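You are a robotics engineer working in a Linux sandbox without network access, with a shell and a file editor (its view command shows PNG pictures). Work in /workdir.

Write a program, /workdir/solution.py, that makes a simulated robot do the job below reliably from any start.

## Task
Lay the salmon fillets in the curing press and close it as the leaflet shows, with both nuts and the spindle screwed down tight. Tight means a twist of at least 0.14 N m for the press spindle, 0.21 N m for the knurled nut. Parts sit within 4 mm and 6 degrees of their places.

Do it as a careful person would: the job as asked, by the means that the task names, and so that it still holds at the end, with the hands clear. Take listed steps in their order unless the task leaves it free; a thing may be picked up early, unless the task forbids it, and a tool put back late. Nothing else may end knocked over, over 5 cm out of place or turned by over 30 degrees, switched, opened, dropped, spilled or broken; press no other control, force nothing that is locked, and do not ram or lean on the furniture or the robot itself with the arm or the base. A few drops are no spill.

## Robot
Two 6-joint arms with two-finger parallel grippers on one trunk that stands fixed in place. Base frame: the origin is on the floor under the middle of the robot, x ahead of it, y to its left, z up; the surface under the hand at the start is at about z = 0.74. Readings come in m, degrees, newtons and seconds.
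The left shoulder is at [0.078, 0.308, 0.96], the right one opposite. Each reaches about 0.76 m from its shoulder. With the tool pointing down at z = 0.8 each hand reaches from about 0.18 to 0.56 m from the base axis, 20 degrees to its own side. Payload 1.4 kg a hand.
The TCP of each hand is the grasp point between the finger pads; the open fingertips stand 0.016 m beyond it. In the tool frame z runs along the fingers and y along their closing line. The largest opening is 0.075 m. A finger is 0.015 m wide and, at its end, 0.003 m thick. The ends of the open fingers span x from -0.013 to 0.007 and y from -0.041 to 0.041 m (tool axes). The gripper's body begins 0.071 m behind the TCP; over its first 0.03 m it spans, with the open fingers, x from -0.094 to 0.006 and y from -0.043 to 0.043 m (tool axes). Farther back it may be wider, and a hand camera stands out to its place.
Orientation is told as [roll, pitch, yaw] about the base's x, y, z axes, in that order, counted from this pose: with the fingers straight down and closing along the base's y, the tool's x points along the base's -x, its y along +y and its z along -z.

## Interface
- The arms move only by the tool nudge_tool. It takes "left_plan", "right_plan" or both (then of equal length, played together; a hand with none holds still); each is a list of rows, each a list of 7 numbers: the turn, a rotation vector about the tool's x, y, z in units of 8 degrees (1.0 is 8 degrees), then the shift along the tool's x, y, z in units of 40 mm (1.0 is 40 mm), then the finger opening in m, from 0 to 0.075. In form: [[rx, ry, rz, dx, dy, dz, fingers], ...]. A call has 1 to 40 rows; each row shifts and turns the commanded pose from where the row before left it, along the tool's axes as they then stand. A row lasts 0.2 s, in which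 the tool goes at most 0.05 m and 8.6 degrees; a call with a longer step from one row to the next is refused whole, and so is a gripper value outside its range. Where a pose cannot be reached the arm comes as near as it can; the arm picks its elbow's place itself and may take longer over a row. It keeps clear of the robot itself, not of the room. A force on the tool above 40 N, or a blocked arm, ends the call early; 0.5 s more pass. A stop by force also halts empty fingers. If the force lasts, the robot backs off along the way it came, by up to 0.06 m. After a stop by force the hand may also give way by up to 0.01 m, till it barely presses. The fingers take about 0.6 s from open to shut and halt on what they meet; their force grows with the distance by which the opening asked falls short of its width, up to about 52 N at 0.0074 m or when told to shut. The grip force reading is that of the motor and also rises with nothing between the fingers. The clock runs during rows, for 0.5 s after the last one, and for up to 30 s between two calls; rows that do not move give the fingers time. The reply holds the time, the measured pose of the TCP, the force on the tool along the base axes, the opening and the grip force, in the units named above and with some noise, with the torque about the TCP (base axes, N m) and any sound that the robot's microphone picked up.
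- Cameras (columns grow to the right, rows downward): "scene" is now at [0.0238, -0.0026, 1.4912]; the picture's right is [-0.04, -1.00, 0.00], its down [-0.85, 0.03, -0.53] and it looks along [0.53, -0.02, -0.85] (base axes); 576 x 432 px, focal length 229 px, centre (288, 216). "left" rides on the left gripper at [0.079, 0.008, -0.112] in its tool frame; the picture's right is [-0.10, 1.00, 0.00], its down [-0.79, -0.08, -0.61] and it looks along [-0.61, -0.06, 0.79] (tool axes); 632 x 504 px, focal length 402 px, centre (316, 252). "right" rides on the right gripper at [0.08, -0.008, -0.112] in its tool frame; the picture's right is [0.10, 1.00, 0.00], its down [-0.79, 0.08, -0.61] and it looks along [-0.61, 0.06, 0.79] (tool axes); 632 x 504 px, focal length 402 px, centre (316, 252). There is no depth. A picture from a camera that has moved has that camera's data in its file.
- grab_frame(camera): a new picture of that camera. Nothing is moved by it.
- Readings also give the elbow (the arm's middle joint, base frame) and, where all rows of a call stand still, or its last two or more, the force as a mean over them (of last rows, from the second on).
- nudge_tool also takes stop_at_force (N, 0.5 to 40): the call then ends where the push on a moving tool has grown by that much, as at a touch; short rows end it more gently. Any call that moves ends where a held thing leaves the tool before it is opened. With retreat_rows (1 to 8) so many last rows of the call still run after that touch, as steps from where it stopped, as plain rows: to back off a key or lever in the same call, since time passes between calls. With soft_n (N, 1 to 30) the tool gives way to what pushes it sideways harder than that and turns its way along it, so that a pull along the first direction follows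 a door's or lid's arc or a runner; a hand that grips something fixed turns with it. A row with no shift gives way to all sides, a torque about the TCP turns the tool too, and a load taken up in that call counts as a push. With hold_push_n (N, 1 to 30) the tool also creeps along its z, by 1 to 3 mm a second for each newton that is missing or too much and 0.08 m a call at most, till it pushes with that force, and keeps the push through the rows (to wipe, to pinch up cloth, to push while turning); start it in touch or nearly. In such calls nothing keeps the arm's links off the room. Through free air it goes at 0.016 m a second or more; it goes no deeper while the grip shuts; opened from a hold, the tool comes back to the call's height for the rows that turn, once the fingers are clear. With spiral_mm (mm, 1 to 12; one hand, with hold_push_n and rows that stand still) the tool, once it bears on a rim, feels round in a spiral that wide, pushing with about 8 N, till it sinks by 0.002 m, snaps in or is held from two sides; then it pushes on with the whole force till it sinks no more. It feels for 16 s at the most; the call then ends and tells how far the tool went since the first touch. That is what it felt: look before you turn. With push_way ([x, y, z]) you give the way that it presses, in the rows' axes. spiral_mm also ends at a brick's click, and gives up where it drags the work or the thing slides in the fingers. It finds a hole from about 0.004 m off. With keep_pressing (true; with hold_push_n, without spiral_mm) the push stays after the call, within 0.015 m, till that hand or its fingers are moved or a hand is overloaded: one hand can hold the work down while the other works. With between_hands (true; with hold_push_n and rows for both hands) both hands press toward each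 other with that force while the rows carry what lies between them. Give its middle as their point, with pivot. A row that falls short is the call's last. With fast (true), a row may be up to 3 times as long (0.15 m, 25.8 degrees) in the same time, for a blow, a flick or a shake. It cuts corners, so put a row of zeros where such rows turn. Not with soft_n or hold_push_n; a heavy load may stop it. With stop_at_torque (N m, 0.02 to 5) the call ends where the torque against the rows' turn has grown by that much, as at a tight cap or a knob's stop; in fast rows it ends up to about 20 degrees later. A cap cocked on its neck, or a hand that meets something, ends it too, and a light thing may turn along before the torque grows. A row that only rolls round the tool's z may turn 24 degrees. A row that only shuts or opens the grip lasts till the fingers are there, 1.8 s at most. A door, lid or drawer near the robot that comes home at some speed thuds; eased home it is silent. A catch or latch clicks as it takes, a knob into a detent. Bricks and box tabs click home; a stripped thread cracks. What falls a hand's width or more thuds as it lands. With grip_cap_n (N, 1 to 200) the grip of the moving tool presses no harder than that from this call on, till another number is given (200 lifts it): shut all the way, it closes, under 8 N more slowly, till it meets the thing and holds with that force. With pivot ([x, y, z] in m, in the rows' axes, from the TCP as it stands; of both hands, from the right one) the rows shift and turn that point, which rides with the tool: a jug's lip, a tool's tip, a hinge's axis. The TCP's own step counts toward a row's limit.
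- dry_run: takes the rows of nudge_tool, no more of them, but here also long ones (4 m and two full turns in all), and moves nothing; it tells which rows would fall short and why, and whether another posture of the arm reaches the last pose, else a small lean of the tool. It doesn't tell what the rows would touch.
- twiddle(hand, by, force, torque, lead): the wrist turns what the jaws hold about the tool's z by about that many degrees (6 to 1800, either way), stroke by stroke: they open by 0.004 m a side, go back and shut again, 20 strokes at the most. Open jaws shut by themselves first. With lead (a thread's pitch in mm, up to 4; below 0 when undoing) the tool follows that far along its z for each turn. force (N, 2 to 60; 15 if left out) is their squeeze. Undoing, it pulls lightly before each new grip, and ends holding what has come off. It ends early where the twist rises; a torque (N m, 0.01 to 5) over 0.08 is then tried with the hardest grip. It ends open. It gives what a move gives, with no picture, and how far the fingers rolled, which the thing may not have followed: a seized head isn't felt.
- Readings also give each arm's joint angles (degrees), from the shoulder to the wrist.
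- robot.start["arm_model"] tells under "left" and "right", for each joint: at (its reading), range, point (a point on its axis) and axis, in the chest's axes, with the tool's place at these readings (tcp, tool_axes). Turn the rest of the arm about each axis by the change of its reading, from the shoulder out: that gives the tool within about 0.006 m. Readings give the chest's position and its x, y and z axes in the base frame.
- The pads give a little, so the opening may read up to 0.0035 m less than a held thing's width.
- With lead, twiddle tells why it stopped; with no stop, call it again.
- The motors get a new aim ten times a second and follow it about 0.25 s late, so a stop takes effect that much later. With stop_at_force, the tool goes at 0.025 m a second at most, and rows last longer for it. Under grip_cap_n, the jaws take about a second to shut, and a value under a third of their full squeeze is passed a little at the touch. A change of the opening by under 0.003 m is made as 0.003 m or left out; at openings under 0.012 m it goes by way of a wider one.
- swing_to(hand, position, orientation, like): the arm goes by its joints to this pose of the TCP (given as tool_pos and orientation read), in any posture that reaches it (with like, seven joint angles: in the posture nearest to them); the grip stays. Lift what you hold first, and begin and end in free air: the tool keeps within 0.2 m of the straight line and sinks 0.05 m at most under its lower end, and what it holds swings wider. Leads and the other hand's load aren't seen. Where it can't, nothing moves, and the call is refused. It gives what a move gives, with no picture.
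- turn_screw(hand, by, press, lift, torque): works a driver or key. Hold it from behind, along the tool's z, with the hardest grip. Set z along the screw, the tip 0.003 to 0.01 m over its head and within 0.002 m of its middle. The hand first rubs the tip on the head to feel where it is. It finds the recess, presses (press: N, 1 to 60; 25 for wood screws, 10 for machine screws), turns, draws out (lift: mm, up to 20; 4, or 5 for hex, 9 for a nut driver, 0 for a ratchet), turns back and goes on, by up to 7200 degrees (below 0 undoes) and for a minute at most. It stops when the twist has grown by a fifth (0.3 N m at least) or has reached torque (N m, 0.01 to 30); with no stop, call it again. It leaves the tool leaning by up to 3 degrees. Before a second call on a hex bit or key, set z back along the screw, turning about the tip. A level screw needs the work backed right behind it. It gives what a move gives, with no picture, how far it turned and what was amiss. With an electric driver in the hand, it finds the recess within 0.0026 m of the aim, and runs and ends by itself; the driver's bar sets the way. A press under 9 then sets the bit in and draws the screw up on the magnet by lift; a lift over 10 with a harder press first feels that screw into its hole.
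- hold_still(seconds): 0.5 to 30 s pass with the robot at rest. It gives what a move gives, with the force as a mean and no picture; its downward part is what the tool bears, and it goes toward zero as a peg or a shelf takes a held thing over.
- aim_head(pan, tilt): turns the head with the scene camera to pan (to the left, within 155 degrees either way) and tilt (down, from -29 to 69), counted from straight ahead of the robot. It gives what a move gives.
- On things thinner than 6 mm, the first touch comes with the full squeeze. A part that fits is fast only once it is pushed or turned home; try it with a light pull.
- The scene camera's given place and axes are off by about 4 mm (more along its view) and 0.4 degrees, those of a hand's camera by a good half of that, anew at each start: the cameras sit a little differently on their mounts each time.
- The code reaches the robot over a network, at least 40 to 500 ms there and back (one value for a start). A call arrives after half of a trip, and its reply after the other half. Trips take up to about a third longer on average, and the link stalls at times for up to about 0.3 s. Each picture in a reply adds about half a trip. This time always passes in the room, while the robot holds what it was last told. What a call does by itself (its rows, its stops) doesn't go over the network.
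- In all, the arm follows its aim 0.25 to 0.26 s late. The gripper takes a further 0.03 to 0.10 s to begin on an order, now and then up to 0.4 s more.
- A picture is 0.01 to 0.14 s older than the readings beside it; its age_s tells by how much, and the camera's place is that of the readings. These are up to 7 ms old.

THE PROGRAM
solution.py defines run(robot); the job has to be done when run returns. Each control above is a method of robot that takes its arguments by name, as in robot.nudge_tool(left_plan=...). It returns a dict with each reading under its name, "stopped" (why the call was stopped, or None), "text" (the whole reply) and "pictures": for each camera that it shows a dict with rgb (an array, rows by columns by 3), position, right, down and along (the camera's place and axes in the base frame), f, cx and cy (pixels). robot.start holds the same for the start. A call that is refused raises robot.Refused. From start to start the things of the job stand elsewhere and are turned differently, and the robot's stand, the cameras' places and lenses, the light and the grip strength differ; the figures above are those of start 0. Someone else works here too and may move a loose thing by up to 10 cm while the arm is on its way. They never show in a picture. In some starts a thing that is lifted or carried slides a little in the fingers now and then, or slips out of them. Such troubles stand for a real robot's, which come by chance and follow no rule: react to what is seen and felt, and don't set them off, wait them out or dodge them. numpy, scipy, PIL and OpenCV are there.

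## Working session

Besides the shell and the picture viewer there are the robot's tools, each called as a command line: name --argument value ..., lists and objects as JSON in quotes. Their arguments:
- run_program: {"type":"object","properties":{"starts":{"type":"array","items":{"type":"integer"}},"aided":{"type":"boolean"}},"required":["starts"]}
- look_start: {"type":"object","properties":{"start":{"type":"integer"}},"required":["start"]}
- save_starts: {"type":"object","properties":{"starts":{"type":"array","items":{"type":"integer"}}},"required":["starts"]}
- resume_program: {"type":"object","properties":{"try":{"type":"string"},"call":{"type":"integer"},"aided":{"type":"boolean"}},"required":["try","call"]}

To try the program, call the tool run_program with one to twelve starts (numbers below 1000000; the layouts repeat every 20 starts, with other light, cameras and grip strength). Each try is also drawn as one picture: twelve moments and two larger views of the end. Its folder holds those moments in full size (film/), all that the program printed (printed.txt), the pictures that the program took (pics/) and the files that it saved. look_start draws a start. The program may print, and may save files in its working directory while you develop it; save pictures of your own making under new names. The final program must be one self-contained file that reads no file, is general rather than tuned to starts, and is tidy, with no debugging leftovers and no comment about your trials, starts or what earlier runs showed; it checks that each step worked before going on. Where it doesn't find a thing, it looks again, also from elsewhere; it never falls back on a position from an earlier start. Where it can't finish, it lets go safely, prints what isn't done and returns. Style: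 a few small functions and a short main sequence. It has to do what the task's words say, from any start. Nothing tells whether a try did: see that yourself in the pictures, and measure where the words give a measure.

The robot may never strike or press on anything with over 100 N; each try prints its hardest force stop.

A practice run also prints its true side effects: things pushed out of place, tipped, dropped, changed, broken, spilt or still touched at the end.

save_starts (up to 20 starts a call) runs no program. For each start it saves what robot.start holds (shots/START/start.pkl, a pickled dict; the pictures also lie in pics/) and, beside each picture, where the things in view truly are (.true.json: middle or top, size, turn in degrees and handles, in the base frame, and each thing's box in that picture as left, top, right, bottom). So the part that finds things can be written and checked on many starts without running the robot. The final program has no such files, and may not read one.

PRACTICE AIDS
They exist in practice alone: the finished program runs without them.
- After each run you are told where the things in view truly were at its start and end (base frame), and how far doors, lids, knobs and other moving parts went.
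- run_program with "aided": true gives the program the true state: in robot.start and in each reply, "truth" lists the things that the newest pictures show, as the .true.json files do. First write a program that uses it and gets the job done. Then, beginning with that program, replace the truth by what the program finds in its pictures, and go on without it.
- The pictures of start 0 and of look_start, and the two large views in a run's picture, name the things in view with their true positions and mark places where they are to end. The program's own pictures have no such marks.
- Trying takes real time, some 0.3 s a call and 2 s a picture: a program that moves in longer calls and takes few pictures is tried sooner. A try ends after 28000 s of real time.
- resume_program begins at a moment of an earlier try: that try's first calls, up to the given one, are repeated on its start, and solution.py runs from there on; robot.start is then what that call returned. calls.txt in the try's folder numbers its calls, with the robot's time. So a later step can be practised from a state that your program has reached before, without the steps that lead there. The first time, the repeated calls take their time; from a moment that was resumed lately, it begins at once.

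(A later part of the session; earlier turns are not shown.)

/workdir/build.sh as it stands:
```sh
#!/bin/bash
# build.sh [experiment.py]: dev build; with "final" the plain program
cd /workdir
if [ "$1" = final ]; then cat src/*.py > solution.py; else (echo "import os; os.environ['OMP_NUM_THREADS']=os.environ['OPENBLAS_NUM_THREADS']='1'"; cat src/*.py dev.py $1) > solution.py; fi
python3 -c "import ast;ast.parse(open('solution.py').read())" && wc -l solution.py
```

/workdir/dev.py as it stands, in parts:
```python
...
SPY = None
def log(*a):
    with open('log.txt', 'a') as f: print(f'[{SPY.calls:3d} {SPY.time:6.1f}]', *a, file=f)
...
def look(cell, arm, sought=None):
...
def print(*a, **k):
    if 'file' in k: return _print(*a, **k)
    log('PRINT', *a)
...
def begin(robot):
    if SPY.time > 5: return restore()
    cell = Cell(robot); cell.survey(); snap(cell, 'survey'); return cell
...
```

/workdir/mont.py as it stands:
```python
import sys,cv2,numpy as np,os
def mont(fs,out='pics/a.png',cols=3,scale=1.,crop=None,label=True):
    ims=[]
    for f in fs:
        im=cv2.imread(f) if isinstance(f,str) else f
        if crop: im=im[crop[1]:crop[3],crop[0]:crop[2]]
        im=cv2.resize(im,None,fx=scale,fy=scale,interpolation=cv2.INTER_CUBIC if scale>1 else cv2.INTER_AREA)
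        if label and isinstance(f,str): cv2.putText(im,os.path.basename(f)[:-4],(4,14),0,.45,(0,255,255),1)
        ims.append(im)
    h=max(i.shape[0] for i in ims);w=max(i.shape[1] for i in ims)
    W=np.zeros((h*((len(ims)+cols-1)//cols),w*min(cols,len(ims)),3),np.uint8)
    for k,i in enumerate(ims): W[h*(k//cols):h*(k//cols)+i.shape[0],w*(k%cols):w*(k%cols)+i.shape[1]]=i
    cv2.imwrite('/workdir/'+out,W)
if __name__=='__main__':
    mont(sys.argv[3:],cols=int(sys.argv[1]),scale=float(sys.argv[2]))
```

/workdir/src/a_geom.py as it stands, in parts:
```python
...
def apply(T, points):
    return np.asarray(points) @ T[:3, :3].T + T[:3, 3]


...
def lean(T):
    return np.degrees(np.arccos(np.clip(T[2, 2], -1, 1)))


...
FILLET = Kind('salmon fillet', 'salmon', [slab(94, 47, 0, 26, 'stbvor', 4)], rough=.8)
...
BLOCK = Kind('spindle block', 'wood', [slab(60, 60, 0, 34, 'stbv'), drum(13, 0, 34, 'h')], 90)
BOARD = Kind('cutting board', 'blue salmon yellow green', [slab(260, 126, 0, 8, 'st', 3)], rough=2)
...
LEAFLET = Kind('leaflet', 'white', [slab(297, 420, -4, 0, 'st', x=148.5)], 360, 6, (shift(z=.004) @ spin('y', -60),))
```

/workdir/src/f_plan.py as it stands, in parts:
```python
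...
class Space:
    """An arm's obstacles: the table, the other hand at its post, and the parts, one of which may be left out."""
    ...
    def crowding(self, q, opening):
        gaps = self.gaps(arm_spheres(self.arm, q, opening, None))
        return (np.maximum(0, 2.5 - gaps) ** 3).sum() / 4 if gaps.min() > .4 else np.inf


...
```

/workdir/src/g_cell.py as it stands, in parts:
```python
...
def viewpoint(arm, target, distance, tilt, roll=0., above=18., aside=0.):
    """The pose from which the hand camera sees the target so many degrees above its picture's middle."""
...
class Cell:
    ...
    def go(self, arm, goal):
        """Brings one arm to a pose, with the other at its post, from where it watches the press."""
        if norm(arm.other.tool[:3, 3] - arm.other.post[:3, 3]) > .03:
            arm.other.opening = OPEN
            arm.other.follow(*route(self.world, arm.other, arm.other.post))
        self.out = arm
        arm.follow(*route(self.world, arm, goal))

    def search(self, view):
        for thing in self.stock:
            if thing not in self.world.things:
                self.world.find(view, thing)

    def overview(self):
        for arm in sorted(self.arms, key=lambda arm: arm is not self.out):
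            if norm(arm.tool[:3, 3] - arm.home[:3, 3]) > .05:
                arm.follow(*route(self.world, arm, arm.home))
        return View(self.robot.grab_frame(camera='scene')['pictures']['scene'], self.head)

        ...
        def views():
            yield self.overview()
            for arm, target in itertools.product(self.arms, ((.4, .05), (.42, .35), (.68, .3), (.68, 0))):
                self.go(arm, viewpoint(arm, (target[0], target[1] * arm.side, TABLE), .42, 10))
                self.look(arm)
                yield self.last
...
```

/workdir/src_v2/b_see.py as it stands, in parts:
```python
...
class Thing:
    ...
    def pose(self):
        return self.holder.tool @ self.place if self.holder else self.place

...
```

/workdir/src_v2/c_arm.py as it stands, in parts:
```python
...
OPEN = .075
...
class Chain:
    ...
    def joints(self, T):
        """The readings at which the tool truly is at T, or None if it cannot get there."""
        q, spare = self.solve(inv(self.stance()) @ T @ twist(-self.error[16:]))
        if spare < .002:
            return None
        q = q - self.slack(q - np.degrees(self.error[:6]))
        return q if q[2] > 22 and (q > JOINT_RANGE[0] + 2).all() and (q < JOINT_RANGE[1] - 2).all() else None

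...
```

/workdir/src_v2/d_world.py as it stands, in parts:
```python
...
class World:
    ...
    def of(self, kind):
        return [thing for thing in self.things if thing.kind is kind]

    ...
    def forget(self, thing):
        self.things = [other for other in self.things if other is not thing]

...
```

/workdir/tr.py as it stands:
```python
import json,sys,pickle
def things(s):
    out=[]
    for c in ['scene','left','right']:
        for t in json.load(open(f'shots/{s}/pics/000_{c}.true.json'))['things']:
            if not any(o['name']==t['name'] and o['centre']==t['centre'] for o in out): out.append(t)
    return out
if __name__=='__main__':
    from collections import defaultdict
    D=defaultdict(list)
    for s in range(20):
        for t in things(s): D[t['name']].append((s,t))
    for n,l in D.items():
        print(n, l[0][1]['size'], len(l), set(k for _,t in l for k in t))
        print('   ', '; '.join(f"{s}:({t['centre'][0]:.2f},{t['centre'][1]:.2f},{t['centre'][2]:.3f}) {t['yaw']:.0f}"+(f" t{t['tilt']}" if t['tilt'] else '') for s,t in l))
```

View /workdir/pics/a.png

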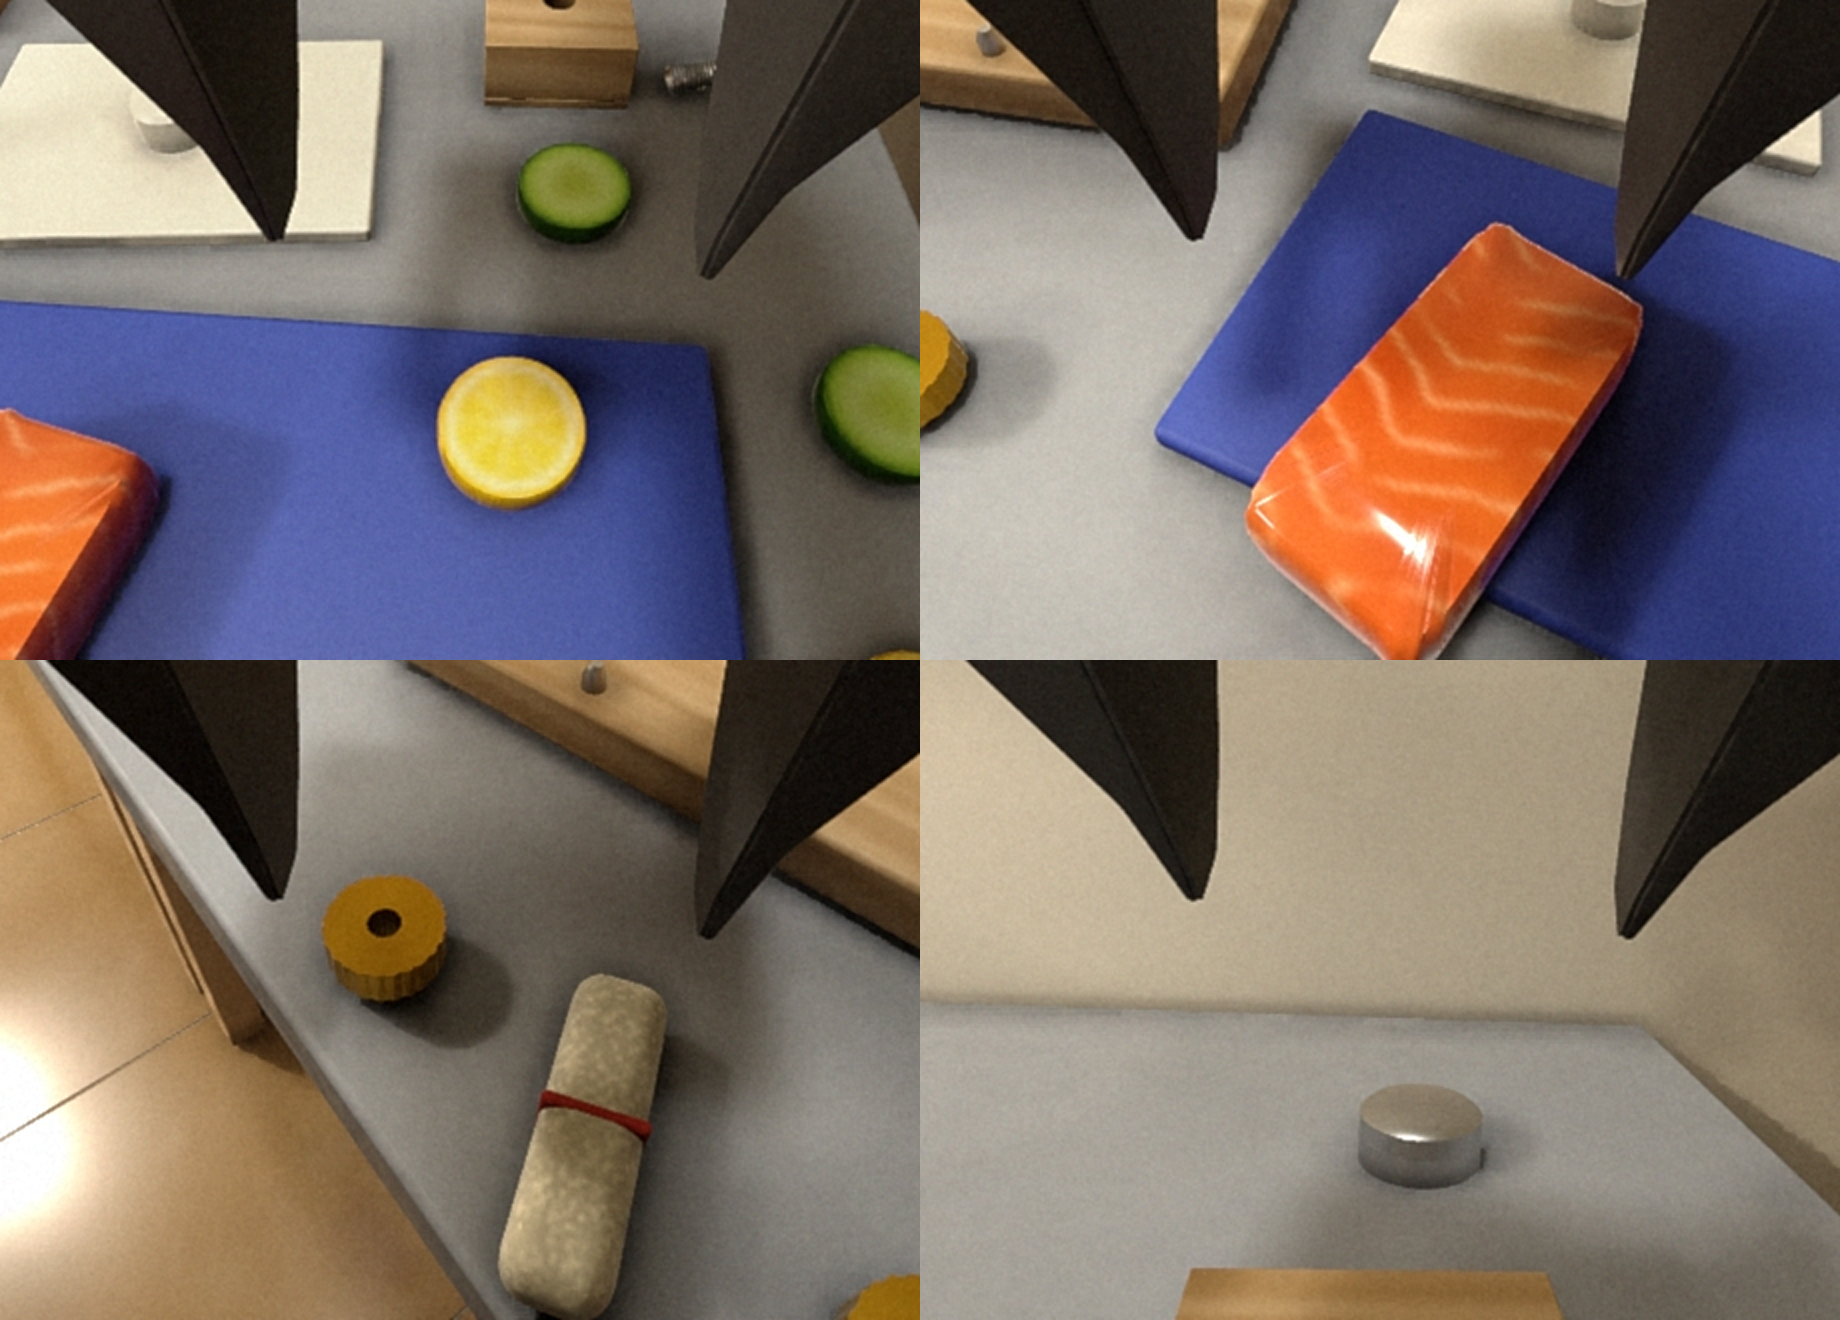

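```bash
cd /workdir && cat > x5.py <<'E'
def experiment(robot):
    cell = begin(robot); w = cell.world; out = []
    def shot(arm, *a):
        try:
            T = viewpoint(arm, *a)
            if arm.joints(T) is None or Space(w, arm).crowding(arm.joints(T), OPEN) > 1: return
            cell.go(arm, T)
        except Trouble as e: return log('skip', e)
        cell.look(arm); v = cell.last
        out.append(dict(rgb=v.rgb, f=v.f, centre=v.centre, camera=arm.camera, free=v.free, arm=arm.name, truth=SPY.truth, call=SPY.calls))
    for arm in cell.arms: arm.opening = OPEN; arm.post = arm.home
    v = cell.overview()
    for t in w.of(FILLET): w.forget(t)
    cell.search(v)
    for arm in cell.arms:
        mid = apply(cell.base.pose, [0, 0, .05])
        for a in ((.3, 5, 0, 10), (.3, 15, 70, 10), (.3, 15, -70, 10), (.3, 45, 0, 8, -35 * arm.side), (.28, 45, 0, 8, 35 * arm.side), (.28, 55, 0, 10, 0)): shot(arm, mid, *a)
        for t in [t for t in w.things if t.loose and t.pose[1, 3] * arm.side > 0 and t.kind not in (LEAFLET, BOARD, BLOCK)]:
            p = apply(t.pose, t.kind.box[0])
            for a in ((.2, 0, 0, 16), (.23, 42, 0, 10)) + ((.22, 42, 0, 10, 50), (.22, 42, 0, 10, -50), (.2, 10, 80, 16), (.2, 10, -80, 16)) * (t.kind is FILLET): shot(arm, p, *a)
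    pickle.dump((out, [(t.kind.name, t.pose) for t in w.things]), open('views.pkl', 'wb'))
E
./build.sh x5.py; grep SNAP runs/016_start9/log.txt runs/016_start0/log.txt
```

```text
1547 solution.py
runs/016_start9/log.txt:[ 32   72.8] SNAP survey
runs/016_start9/log.txt:[257  398.9] SNAP 0 curing dish
runs/016_start9/log.txt:[330  515.3] SNAP 1 drain rack
runs/016_start9/log.txt:[359  556.4] SNAP 2 juniper sachet
runs/016_start0/log.txt:[ 32   70.9] SNAP survey
runs/016_start0/log.txt:[ 58  109.8] SNAP 0 curing dish
runs/016_start0/log.txt:[ 97  176.4] SNAP 1 drain rack
runs/016_start0/log.txt:[120  210.2] SNAP 2 juniper sachet
```

resume_program --try "runs/016_start0" --call 120 --aided true

```text
start 0: the program ran to its end; ended at 425 s after 92 calls; force stops 0; side effects: none; picture: runs/017_start0/film.png
truly, at the start (base frame, m): press base middle [0.483, 0.052, 0.822], turned -92.0 degrees; curing dish middle [0.41, 0.313, 0.758], turned -88.0 degrees; drain rack middle [0.551, 0.307, 0.769], turned -94.0 degrees; salmon fillet middle [0.419, -0.144, 0.761], turned -96.0 degrees; lemon slice middle [0.6, -0.437, 0.745], turned -83.0 degrees; cucumber slice middle [0.79, -0.255, 0.745], turned 90.0 degrees; salmon fillet middle [0.426, -0.273, 0.761], turned -150.0 degrees; lemon slice middle [0.347, -0.438, 0.745], turned 117.0 degrees; cucumber slice middle [0.475, -0.418, 0.745], turned 26.0 degrees; juniper sachet middle [0.367, 0.023, 0.749], turned -174.0 degrees; press plate middle [0.589, -0.182, 0.753], turned -172.0 degrees; press beam middle [0.637, 0.065, 0.75], turned -92.0 degrees; collar middle [0.554, 0.467, 0.744], turned 6.0 degrees; collar middle [0.649, 0.298, 0.744], turned -110.0 degrees; press spindle middle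 [0.728, -0.151, 0.756], turned -171.0 degrees; knurled nut middle [0.362, 0.144, 0.748], turned 136.0 degrees
truly, at the end (base frame, m): press base middle [0.483, 0.052, 0.822], turned -92.0 degrees; curing dish middle [0.483, 0.051, 0.782], turned -91.0 degrees; drain rack middle [0.483, 0.052, 0.797], turned 88.0 degrees; salmon fillet middle [0.419, -0.144, 0.761], turned -96.0 degrees; lemon slice middle [0.6, -0.437, 0.745], turned -83.0 degrees; cucumber slice middle [0.79, -0.255, 0.745], turned 90.0 degrees; salmon fillet middle [0.426, -0.273, 0.761], turned -150.0 degrees; lemon slice middle [0.347, -0.438, 0.745], turned 117.0 degrees; cucumber slice middle [0.475, -0.418, 0.745], turned 26.0 degrees; juniper sachet middle [0.483, 0.051, 0.785], turned -92.0 degrees; press plate middle [0.589, -0.182, 0.753], turned -172.0 degrees; thrust cap middle [0.546, -0.3, 0.748], turned -104.0 degrees; press beam middle [0.637, 0.065, 0.75], turned -92.0 degrees; collar middle [0.554, 0.467, 0.744], turned 6.0 degrees; collar middle [0.649, 0.298, 0.744], turned -110.0 degrees; press spindle middle [0.728, -0.151, 0.756], turned -171.0 degrees
```

```bash
cd /workdir && cat t5.py | head -70; python3 - <<'E'
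from lib import *
V,TH=pickle.load(open('runs/017_start0/views.pkl','rb'))
print(len(V)); 
for n,T in TH: print(n,(T[:3,3]*1000).round(1),round(lean(T),2))
ims=[]
for v in V:
    im=cv2.rotate(v['rgb'][...,::-1][:340].copy(),cv2.ROTATE_180); cv2.putText(im,str(len(ims)),(5,30),0,1,(0,255,255),2); ims.append(im)
mont(ims,cols=6,scale=.5)
E
```

```text
from vis import *
from tr import things
from mont import mont
import sys
sets=[]
mounts={}
for run,st in (('runs/006_start3',3),('runs/006_start23',23)):
    P=loadlog(run)
    for h in SIDE: mounts[st,h]=fit_mount([p for p in P if p.h==h][0],h,.075)
    for p in P:
        if 'cal' in p.name: p.st=st; sets.append(p)
for p in loadlog('runs/005_start3')[8:30]: p.st=3; p.name='a'+p.name; sets.append(p)
TH=[t for t in things(3) if t['name'] in pieces(GEO)]+[dict(name='knurled nut',centre=c,yaw=0,foot_top_z=[.74]) for c in ([.346,.072],[.368,-.062])]
names=[t['name'] for t in TH]
O0=np.array([[*t['centre'][:2],np.radians(t['yaw'])] for t in TH]); O=O0.copy()
def OT(i): return TF(rot([0,0,O[i,2]]),[*O[i,:2],TH[i]['foot_top_z'][0]])
G=dict(GEO); keys=list(G); g0=np.array([G[k] for k in keys],float)
known='bl bw ml mw mh pl pw kD nD cD lD pH pB dl dW dh rl rw rh kh nh ch lh'.split()
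SH={k:Shape(v) for k,v in pieces(G).items()}; CN={k:s.counts for k,s in SH.items()}
def items(p): return [(SH[n],inv(p.W)@OT(i)) for i,n in enumerate(names)]
def thin(u):
    return np.unique(np.round(u/2.5).astype(int)@[1,1000],return_index=True)[1]
def collect(p):
    it=items(p); out=[]
    for i,(sh,C) in enumerate(it):
        k=p.seen(sh,C,it[:i]+it[i+1:])
        if len(k): out.append((i,k[thin(p.project(sh,C,k)[0])]))
    return out
for p in sets:
    set_mask(p,mounts[p.st,p.h],.075); p.tool=p.T@inv(MOUNT[p.h]); p.W0=p.tool@mounts[p.st,p.h]; Gm=grad_maps(p); best=None
    for ry in (-2,0,2):
      for rx in (0,2.5,5):
        piv=inv(mounts[p.st,p.h])[:3,3]
        p.W=p.W0@TF(p=piv)@TF(Rx(-rx)@Rz(ry))@TF(p=-piv); it=items(p)
        un=[p.project(*it[i],k) for i,k in collect(p)]; u=np.vstack([a for a,b in un]); n=np.vstack([b for a,b in un])
        d,sc=slide(Gm,u[::2],n[::2],24,2)
        if best is None or sc>best[0]: best=(sc,p.W@TF(rot([d[1]/402,-d[0]/402,0])))
    p.W=best[1]
ng=len(keys); no=3*len(TH)
for it_,reach in enumerate((10,8,6,6,5,5,4,4,3,3,3,2,2)):
    free=it_>=3
    if free:
        dSH={}
        for k in keys:
            G2=dict(G); G2[k]+=.01; p2=pieces(G2); p1=pieces(G)
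            for n in SH:
                if any(not np.array_equal(a[0],b[0]) or a[1:3]!=b[1:3] for a,b in zip(p1[n],p2[n])): dSH[n,k]=(Shape(p2[n],CN[n]).P-SH[n].P)/.01
    N=ng+no+6*len(sets); H=np.zeros((N,N)); b=np.zeros(N)
    for pi,p in enumerate(sets):
        it=items(p); p.r=[]
        if it_ in (0,2,4,7,10): p.ks=collect(p)
        for i,k in p.ks:
            sh,C=it[i]; u,n=p.project(sh,C,k); d,g=p.edges(u,n,reach); w=np.minimum(g/.08,1)**2/(1+(d/(.3*reach))**2)**2*.3*p.clear(u)
            J=jac(p,app(C,sh.P[k]),n); gl=J[:,:3]@C[:3,:3]; gw=J[:,:3]@p.W[:3,:3].T
            cols=[-J]; idx=list(ng+no+6*pi+np.arange(6))
            if free:
                cols+=[gw[:,:2],np.cross(sh.P[k],gl)[:,2:]]; idx+=list(ng+3*i+np.arange(3))
                for j,kk in enumerate(keys):
                    if (names[i],kk) in dSH: cols.append((dSH[names[i],kk][k]*gl).sum(1)[:,None]); idx.append(j)
            J=np.hstack(cols); H[np.ix_(idx,idx)]+=J.T@(J*w[:,None]); b[idx]+=J.T@(w*d); p.r+=list(d[g>.04])
    pr=np.r_[[1/.1**2 if k in known else 1/3**2 for k in keys],np.tile([1/.0003**2,1/.0003**2,1/.005**2],len(TH)),np.tile([1/.01**2]*3+[1/.05**2]*3,len(sets))]
    x=np.r_[[G[k] for k in keys]-g0,(O-O0).ravel(),np.zeros(6*len(sets))]
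    dx=np.linalg.solve(H+np.diag(pr),b-pr*x)
    for j,k in enumerate(keys): G[k]+=dx[j]
    O+=dx[ng:ng+no].reshape(-1,3)
    for pi,p in enumerate(sets): p.W=p.W@twist(dx[ng+no+6*pi:][:6])
    SH={k:Shape(v,CN[k]) for k,v in pieces(G).items()}
print({k:round(float(v),1) for k,v in G.items()})
print(np.round([np.mean(np.abs(p.r)<.7) for p in sets],2))
out=[]
44
press base [484.7  51.2 738.9] 0.08
leaflet [698.4 260.  744.3] 60.13
curing dish [485.5  49.7 763.7] 0.09
cutting board [ 416.7 -240.2  739.6] 0.14
press plate [ 591.7 -183.   740.4] 0.09
drain rack [484.4  51.8 768.3] 0.16
press beam [640.   64.8 740.1] 0.78
spindle block [ 635.9 -351.8  740. ] 0.31
lemon slice [ 350.2 -441.4  740. ] 0.06
lemon slice [ 604.3 -439.3  740. ] 0.06
cucumber slice [ 794.6 -254.9  739.8] 0.36
cucumber slice [ 478.6 -420.   740. ] 0.16
collar [554.1 468.2 739.9] 0.16
collar [650.  299.3 740. ] 0.21
knurled nut [521.3 -25.1 758.5] 9.89
knurled nut [363.  142.9 740.4] 0.15
press spindle [ 733.5 -187.7  746.1] 74.48
juniper sachet [484.6  51.  776.4] 0.79
thrust cap [ 549.4 -301.4  739.9] 0.4
salmon fillet [ 420.5 -144.9  748.7] 0.35
salmon fillet [ 429.3 -274.9  748.4] 0.03
```

View /workdir/pics/a.png

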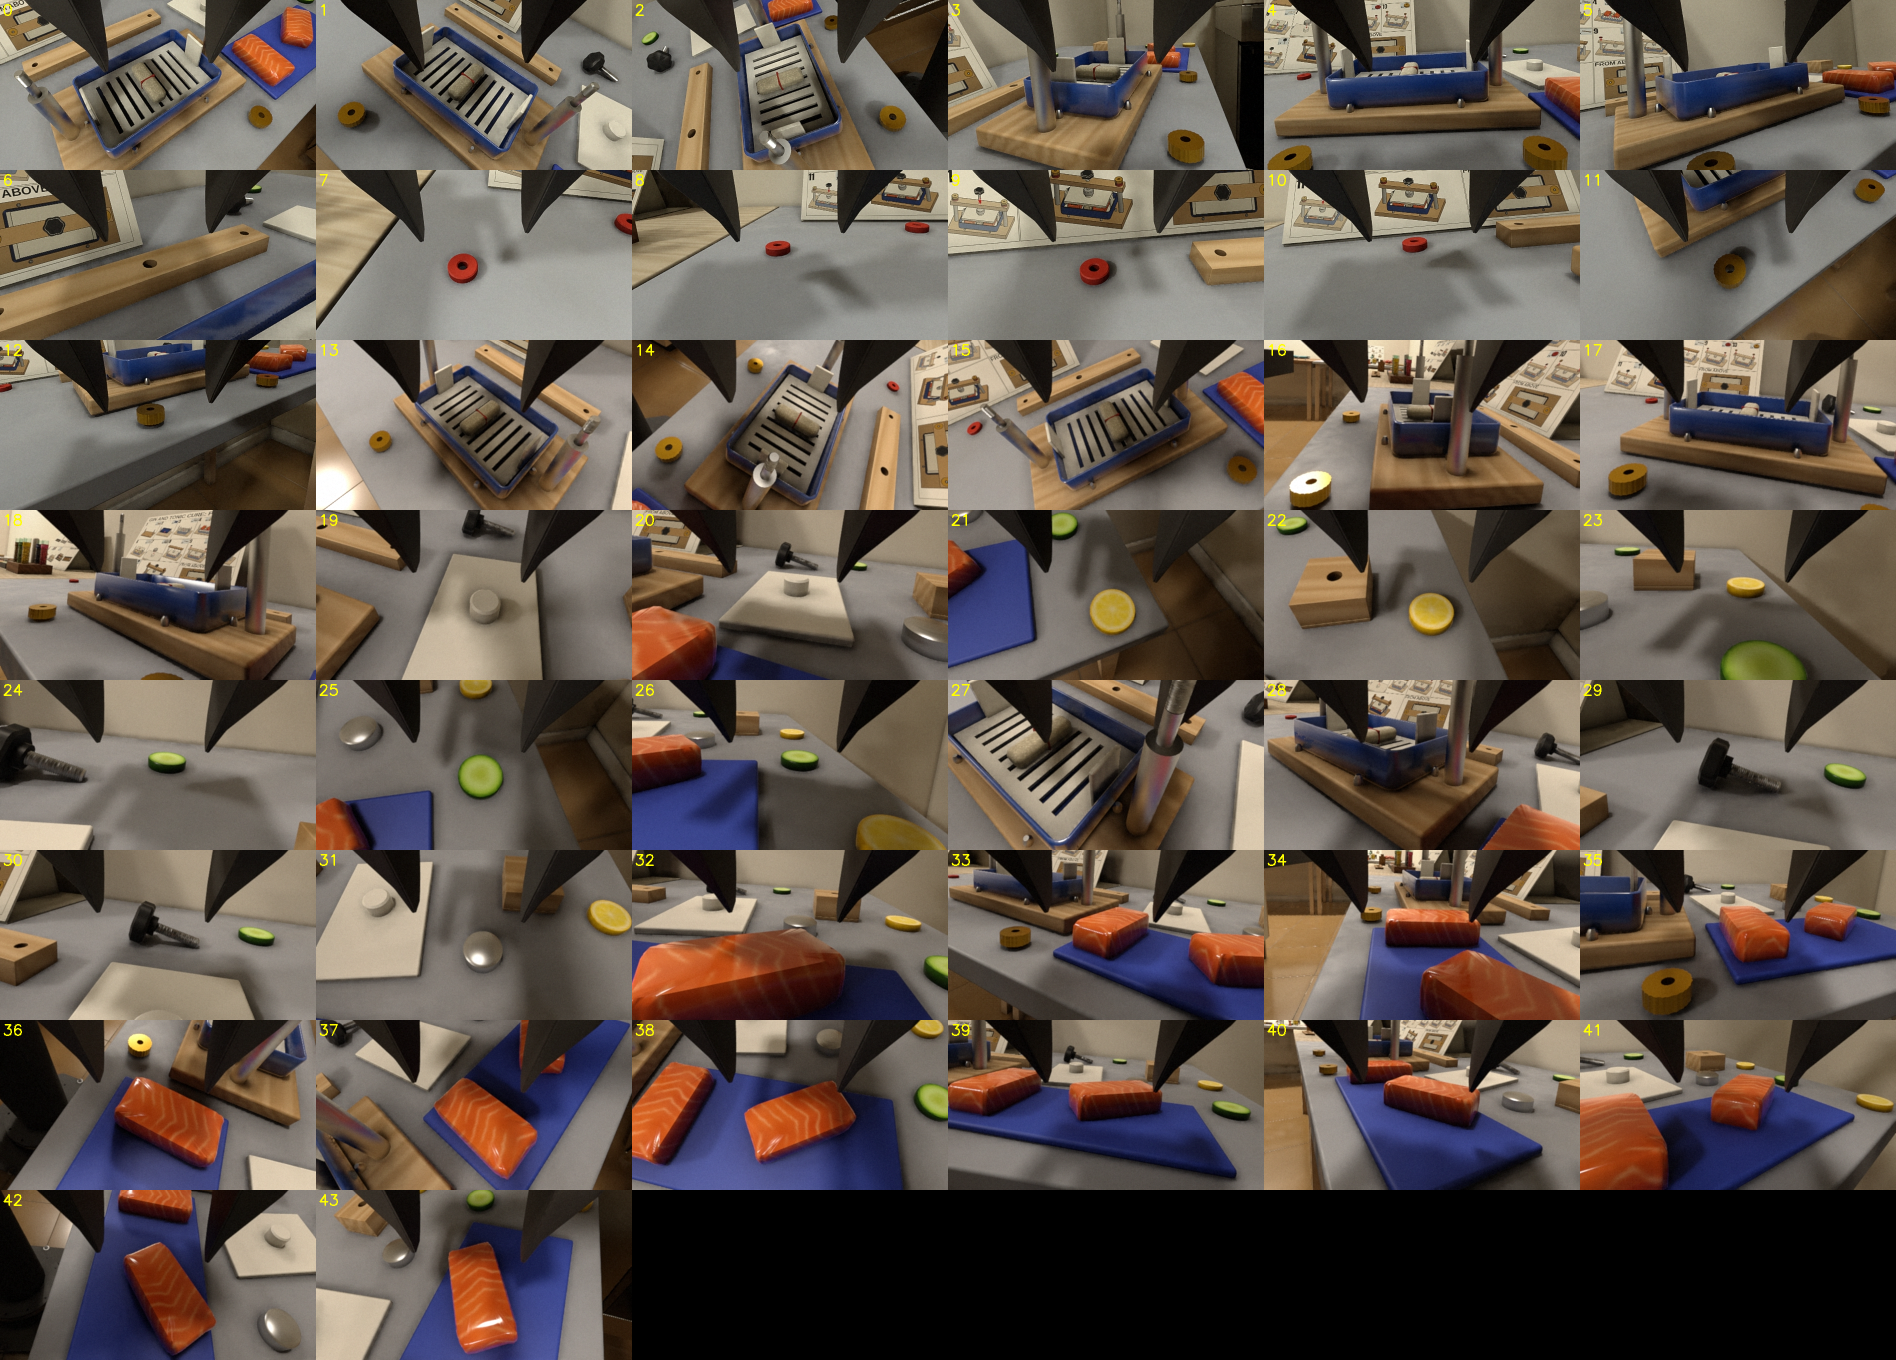

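```bash
cd /workdir && python3 - <<'E'
from lib import *
V,TH=pickle.load(open('runs/017_start0/views.pkl','rb'))
def crop(i,x,y,w,h,s):
    im=cv2.rotate(V[i]['rgb'][...,::-1][:340].copy(),cv2.ROTATE_180)[y:y+h,x:x+w]
    im=(255*(im/255.)**.7).astype(np.uint8)
    return cv2.resize(im,(640,400),interpolation=cv2.INTER_CUBIC)
mont([crop(34,220,90,224,140,3),crop(39,225,85,224,140,3),crop(35,260,90,224,140,3),crop(17,30,215,160,100,4),crop(20,470,190,160,100,4),crop(29,215,100,224,140,3),crop(28,200,130,224,140,3),crop(4,90,90,224,140,3),crop(27,330,0,300,188,3)],cols=3)
E
```

```text
(no output)
```

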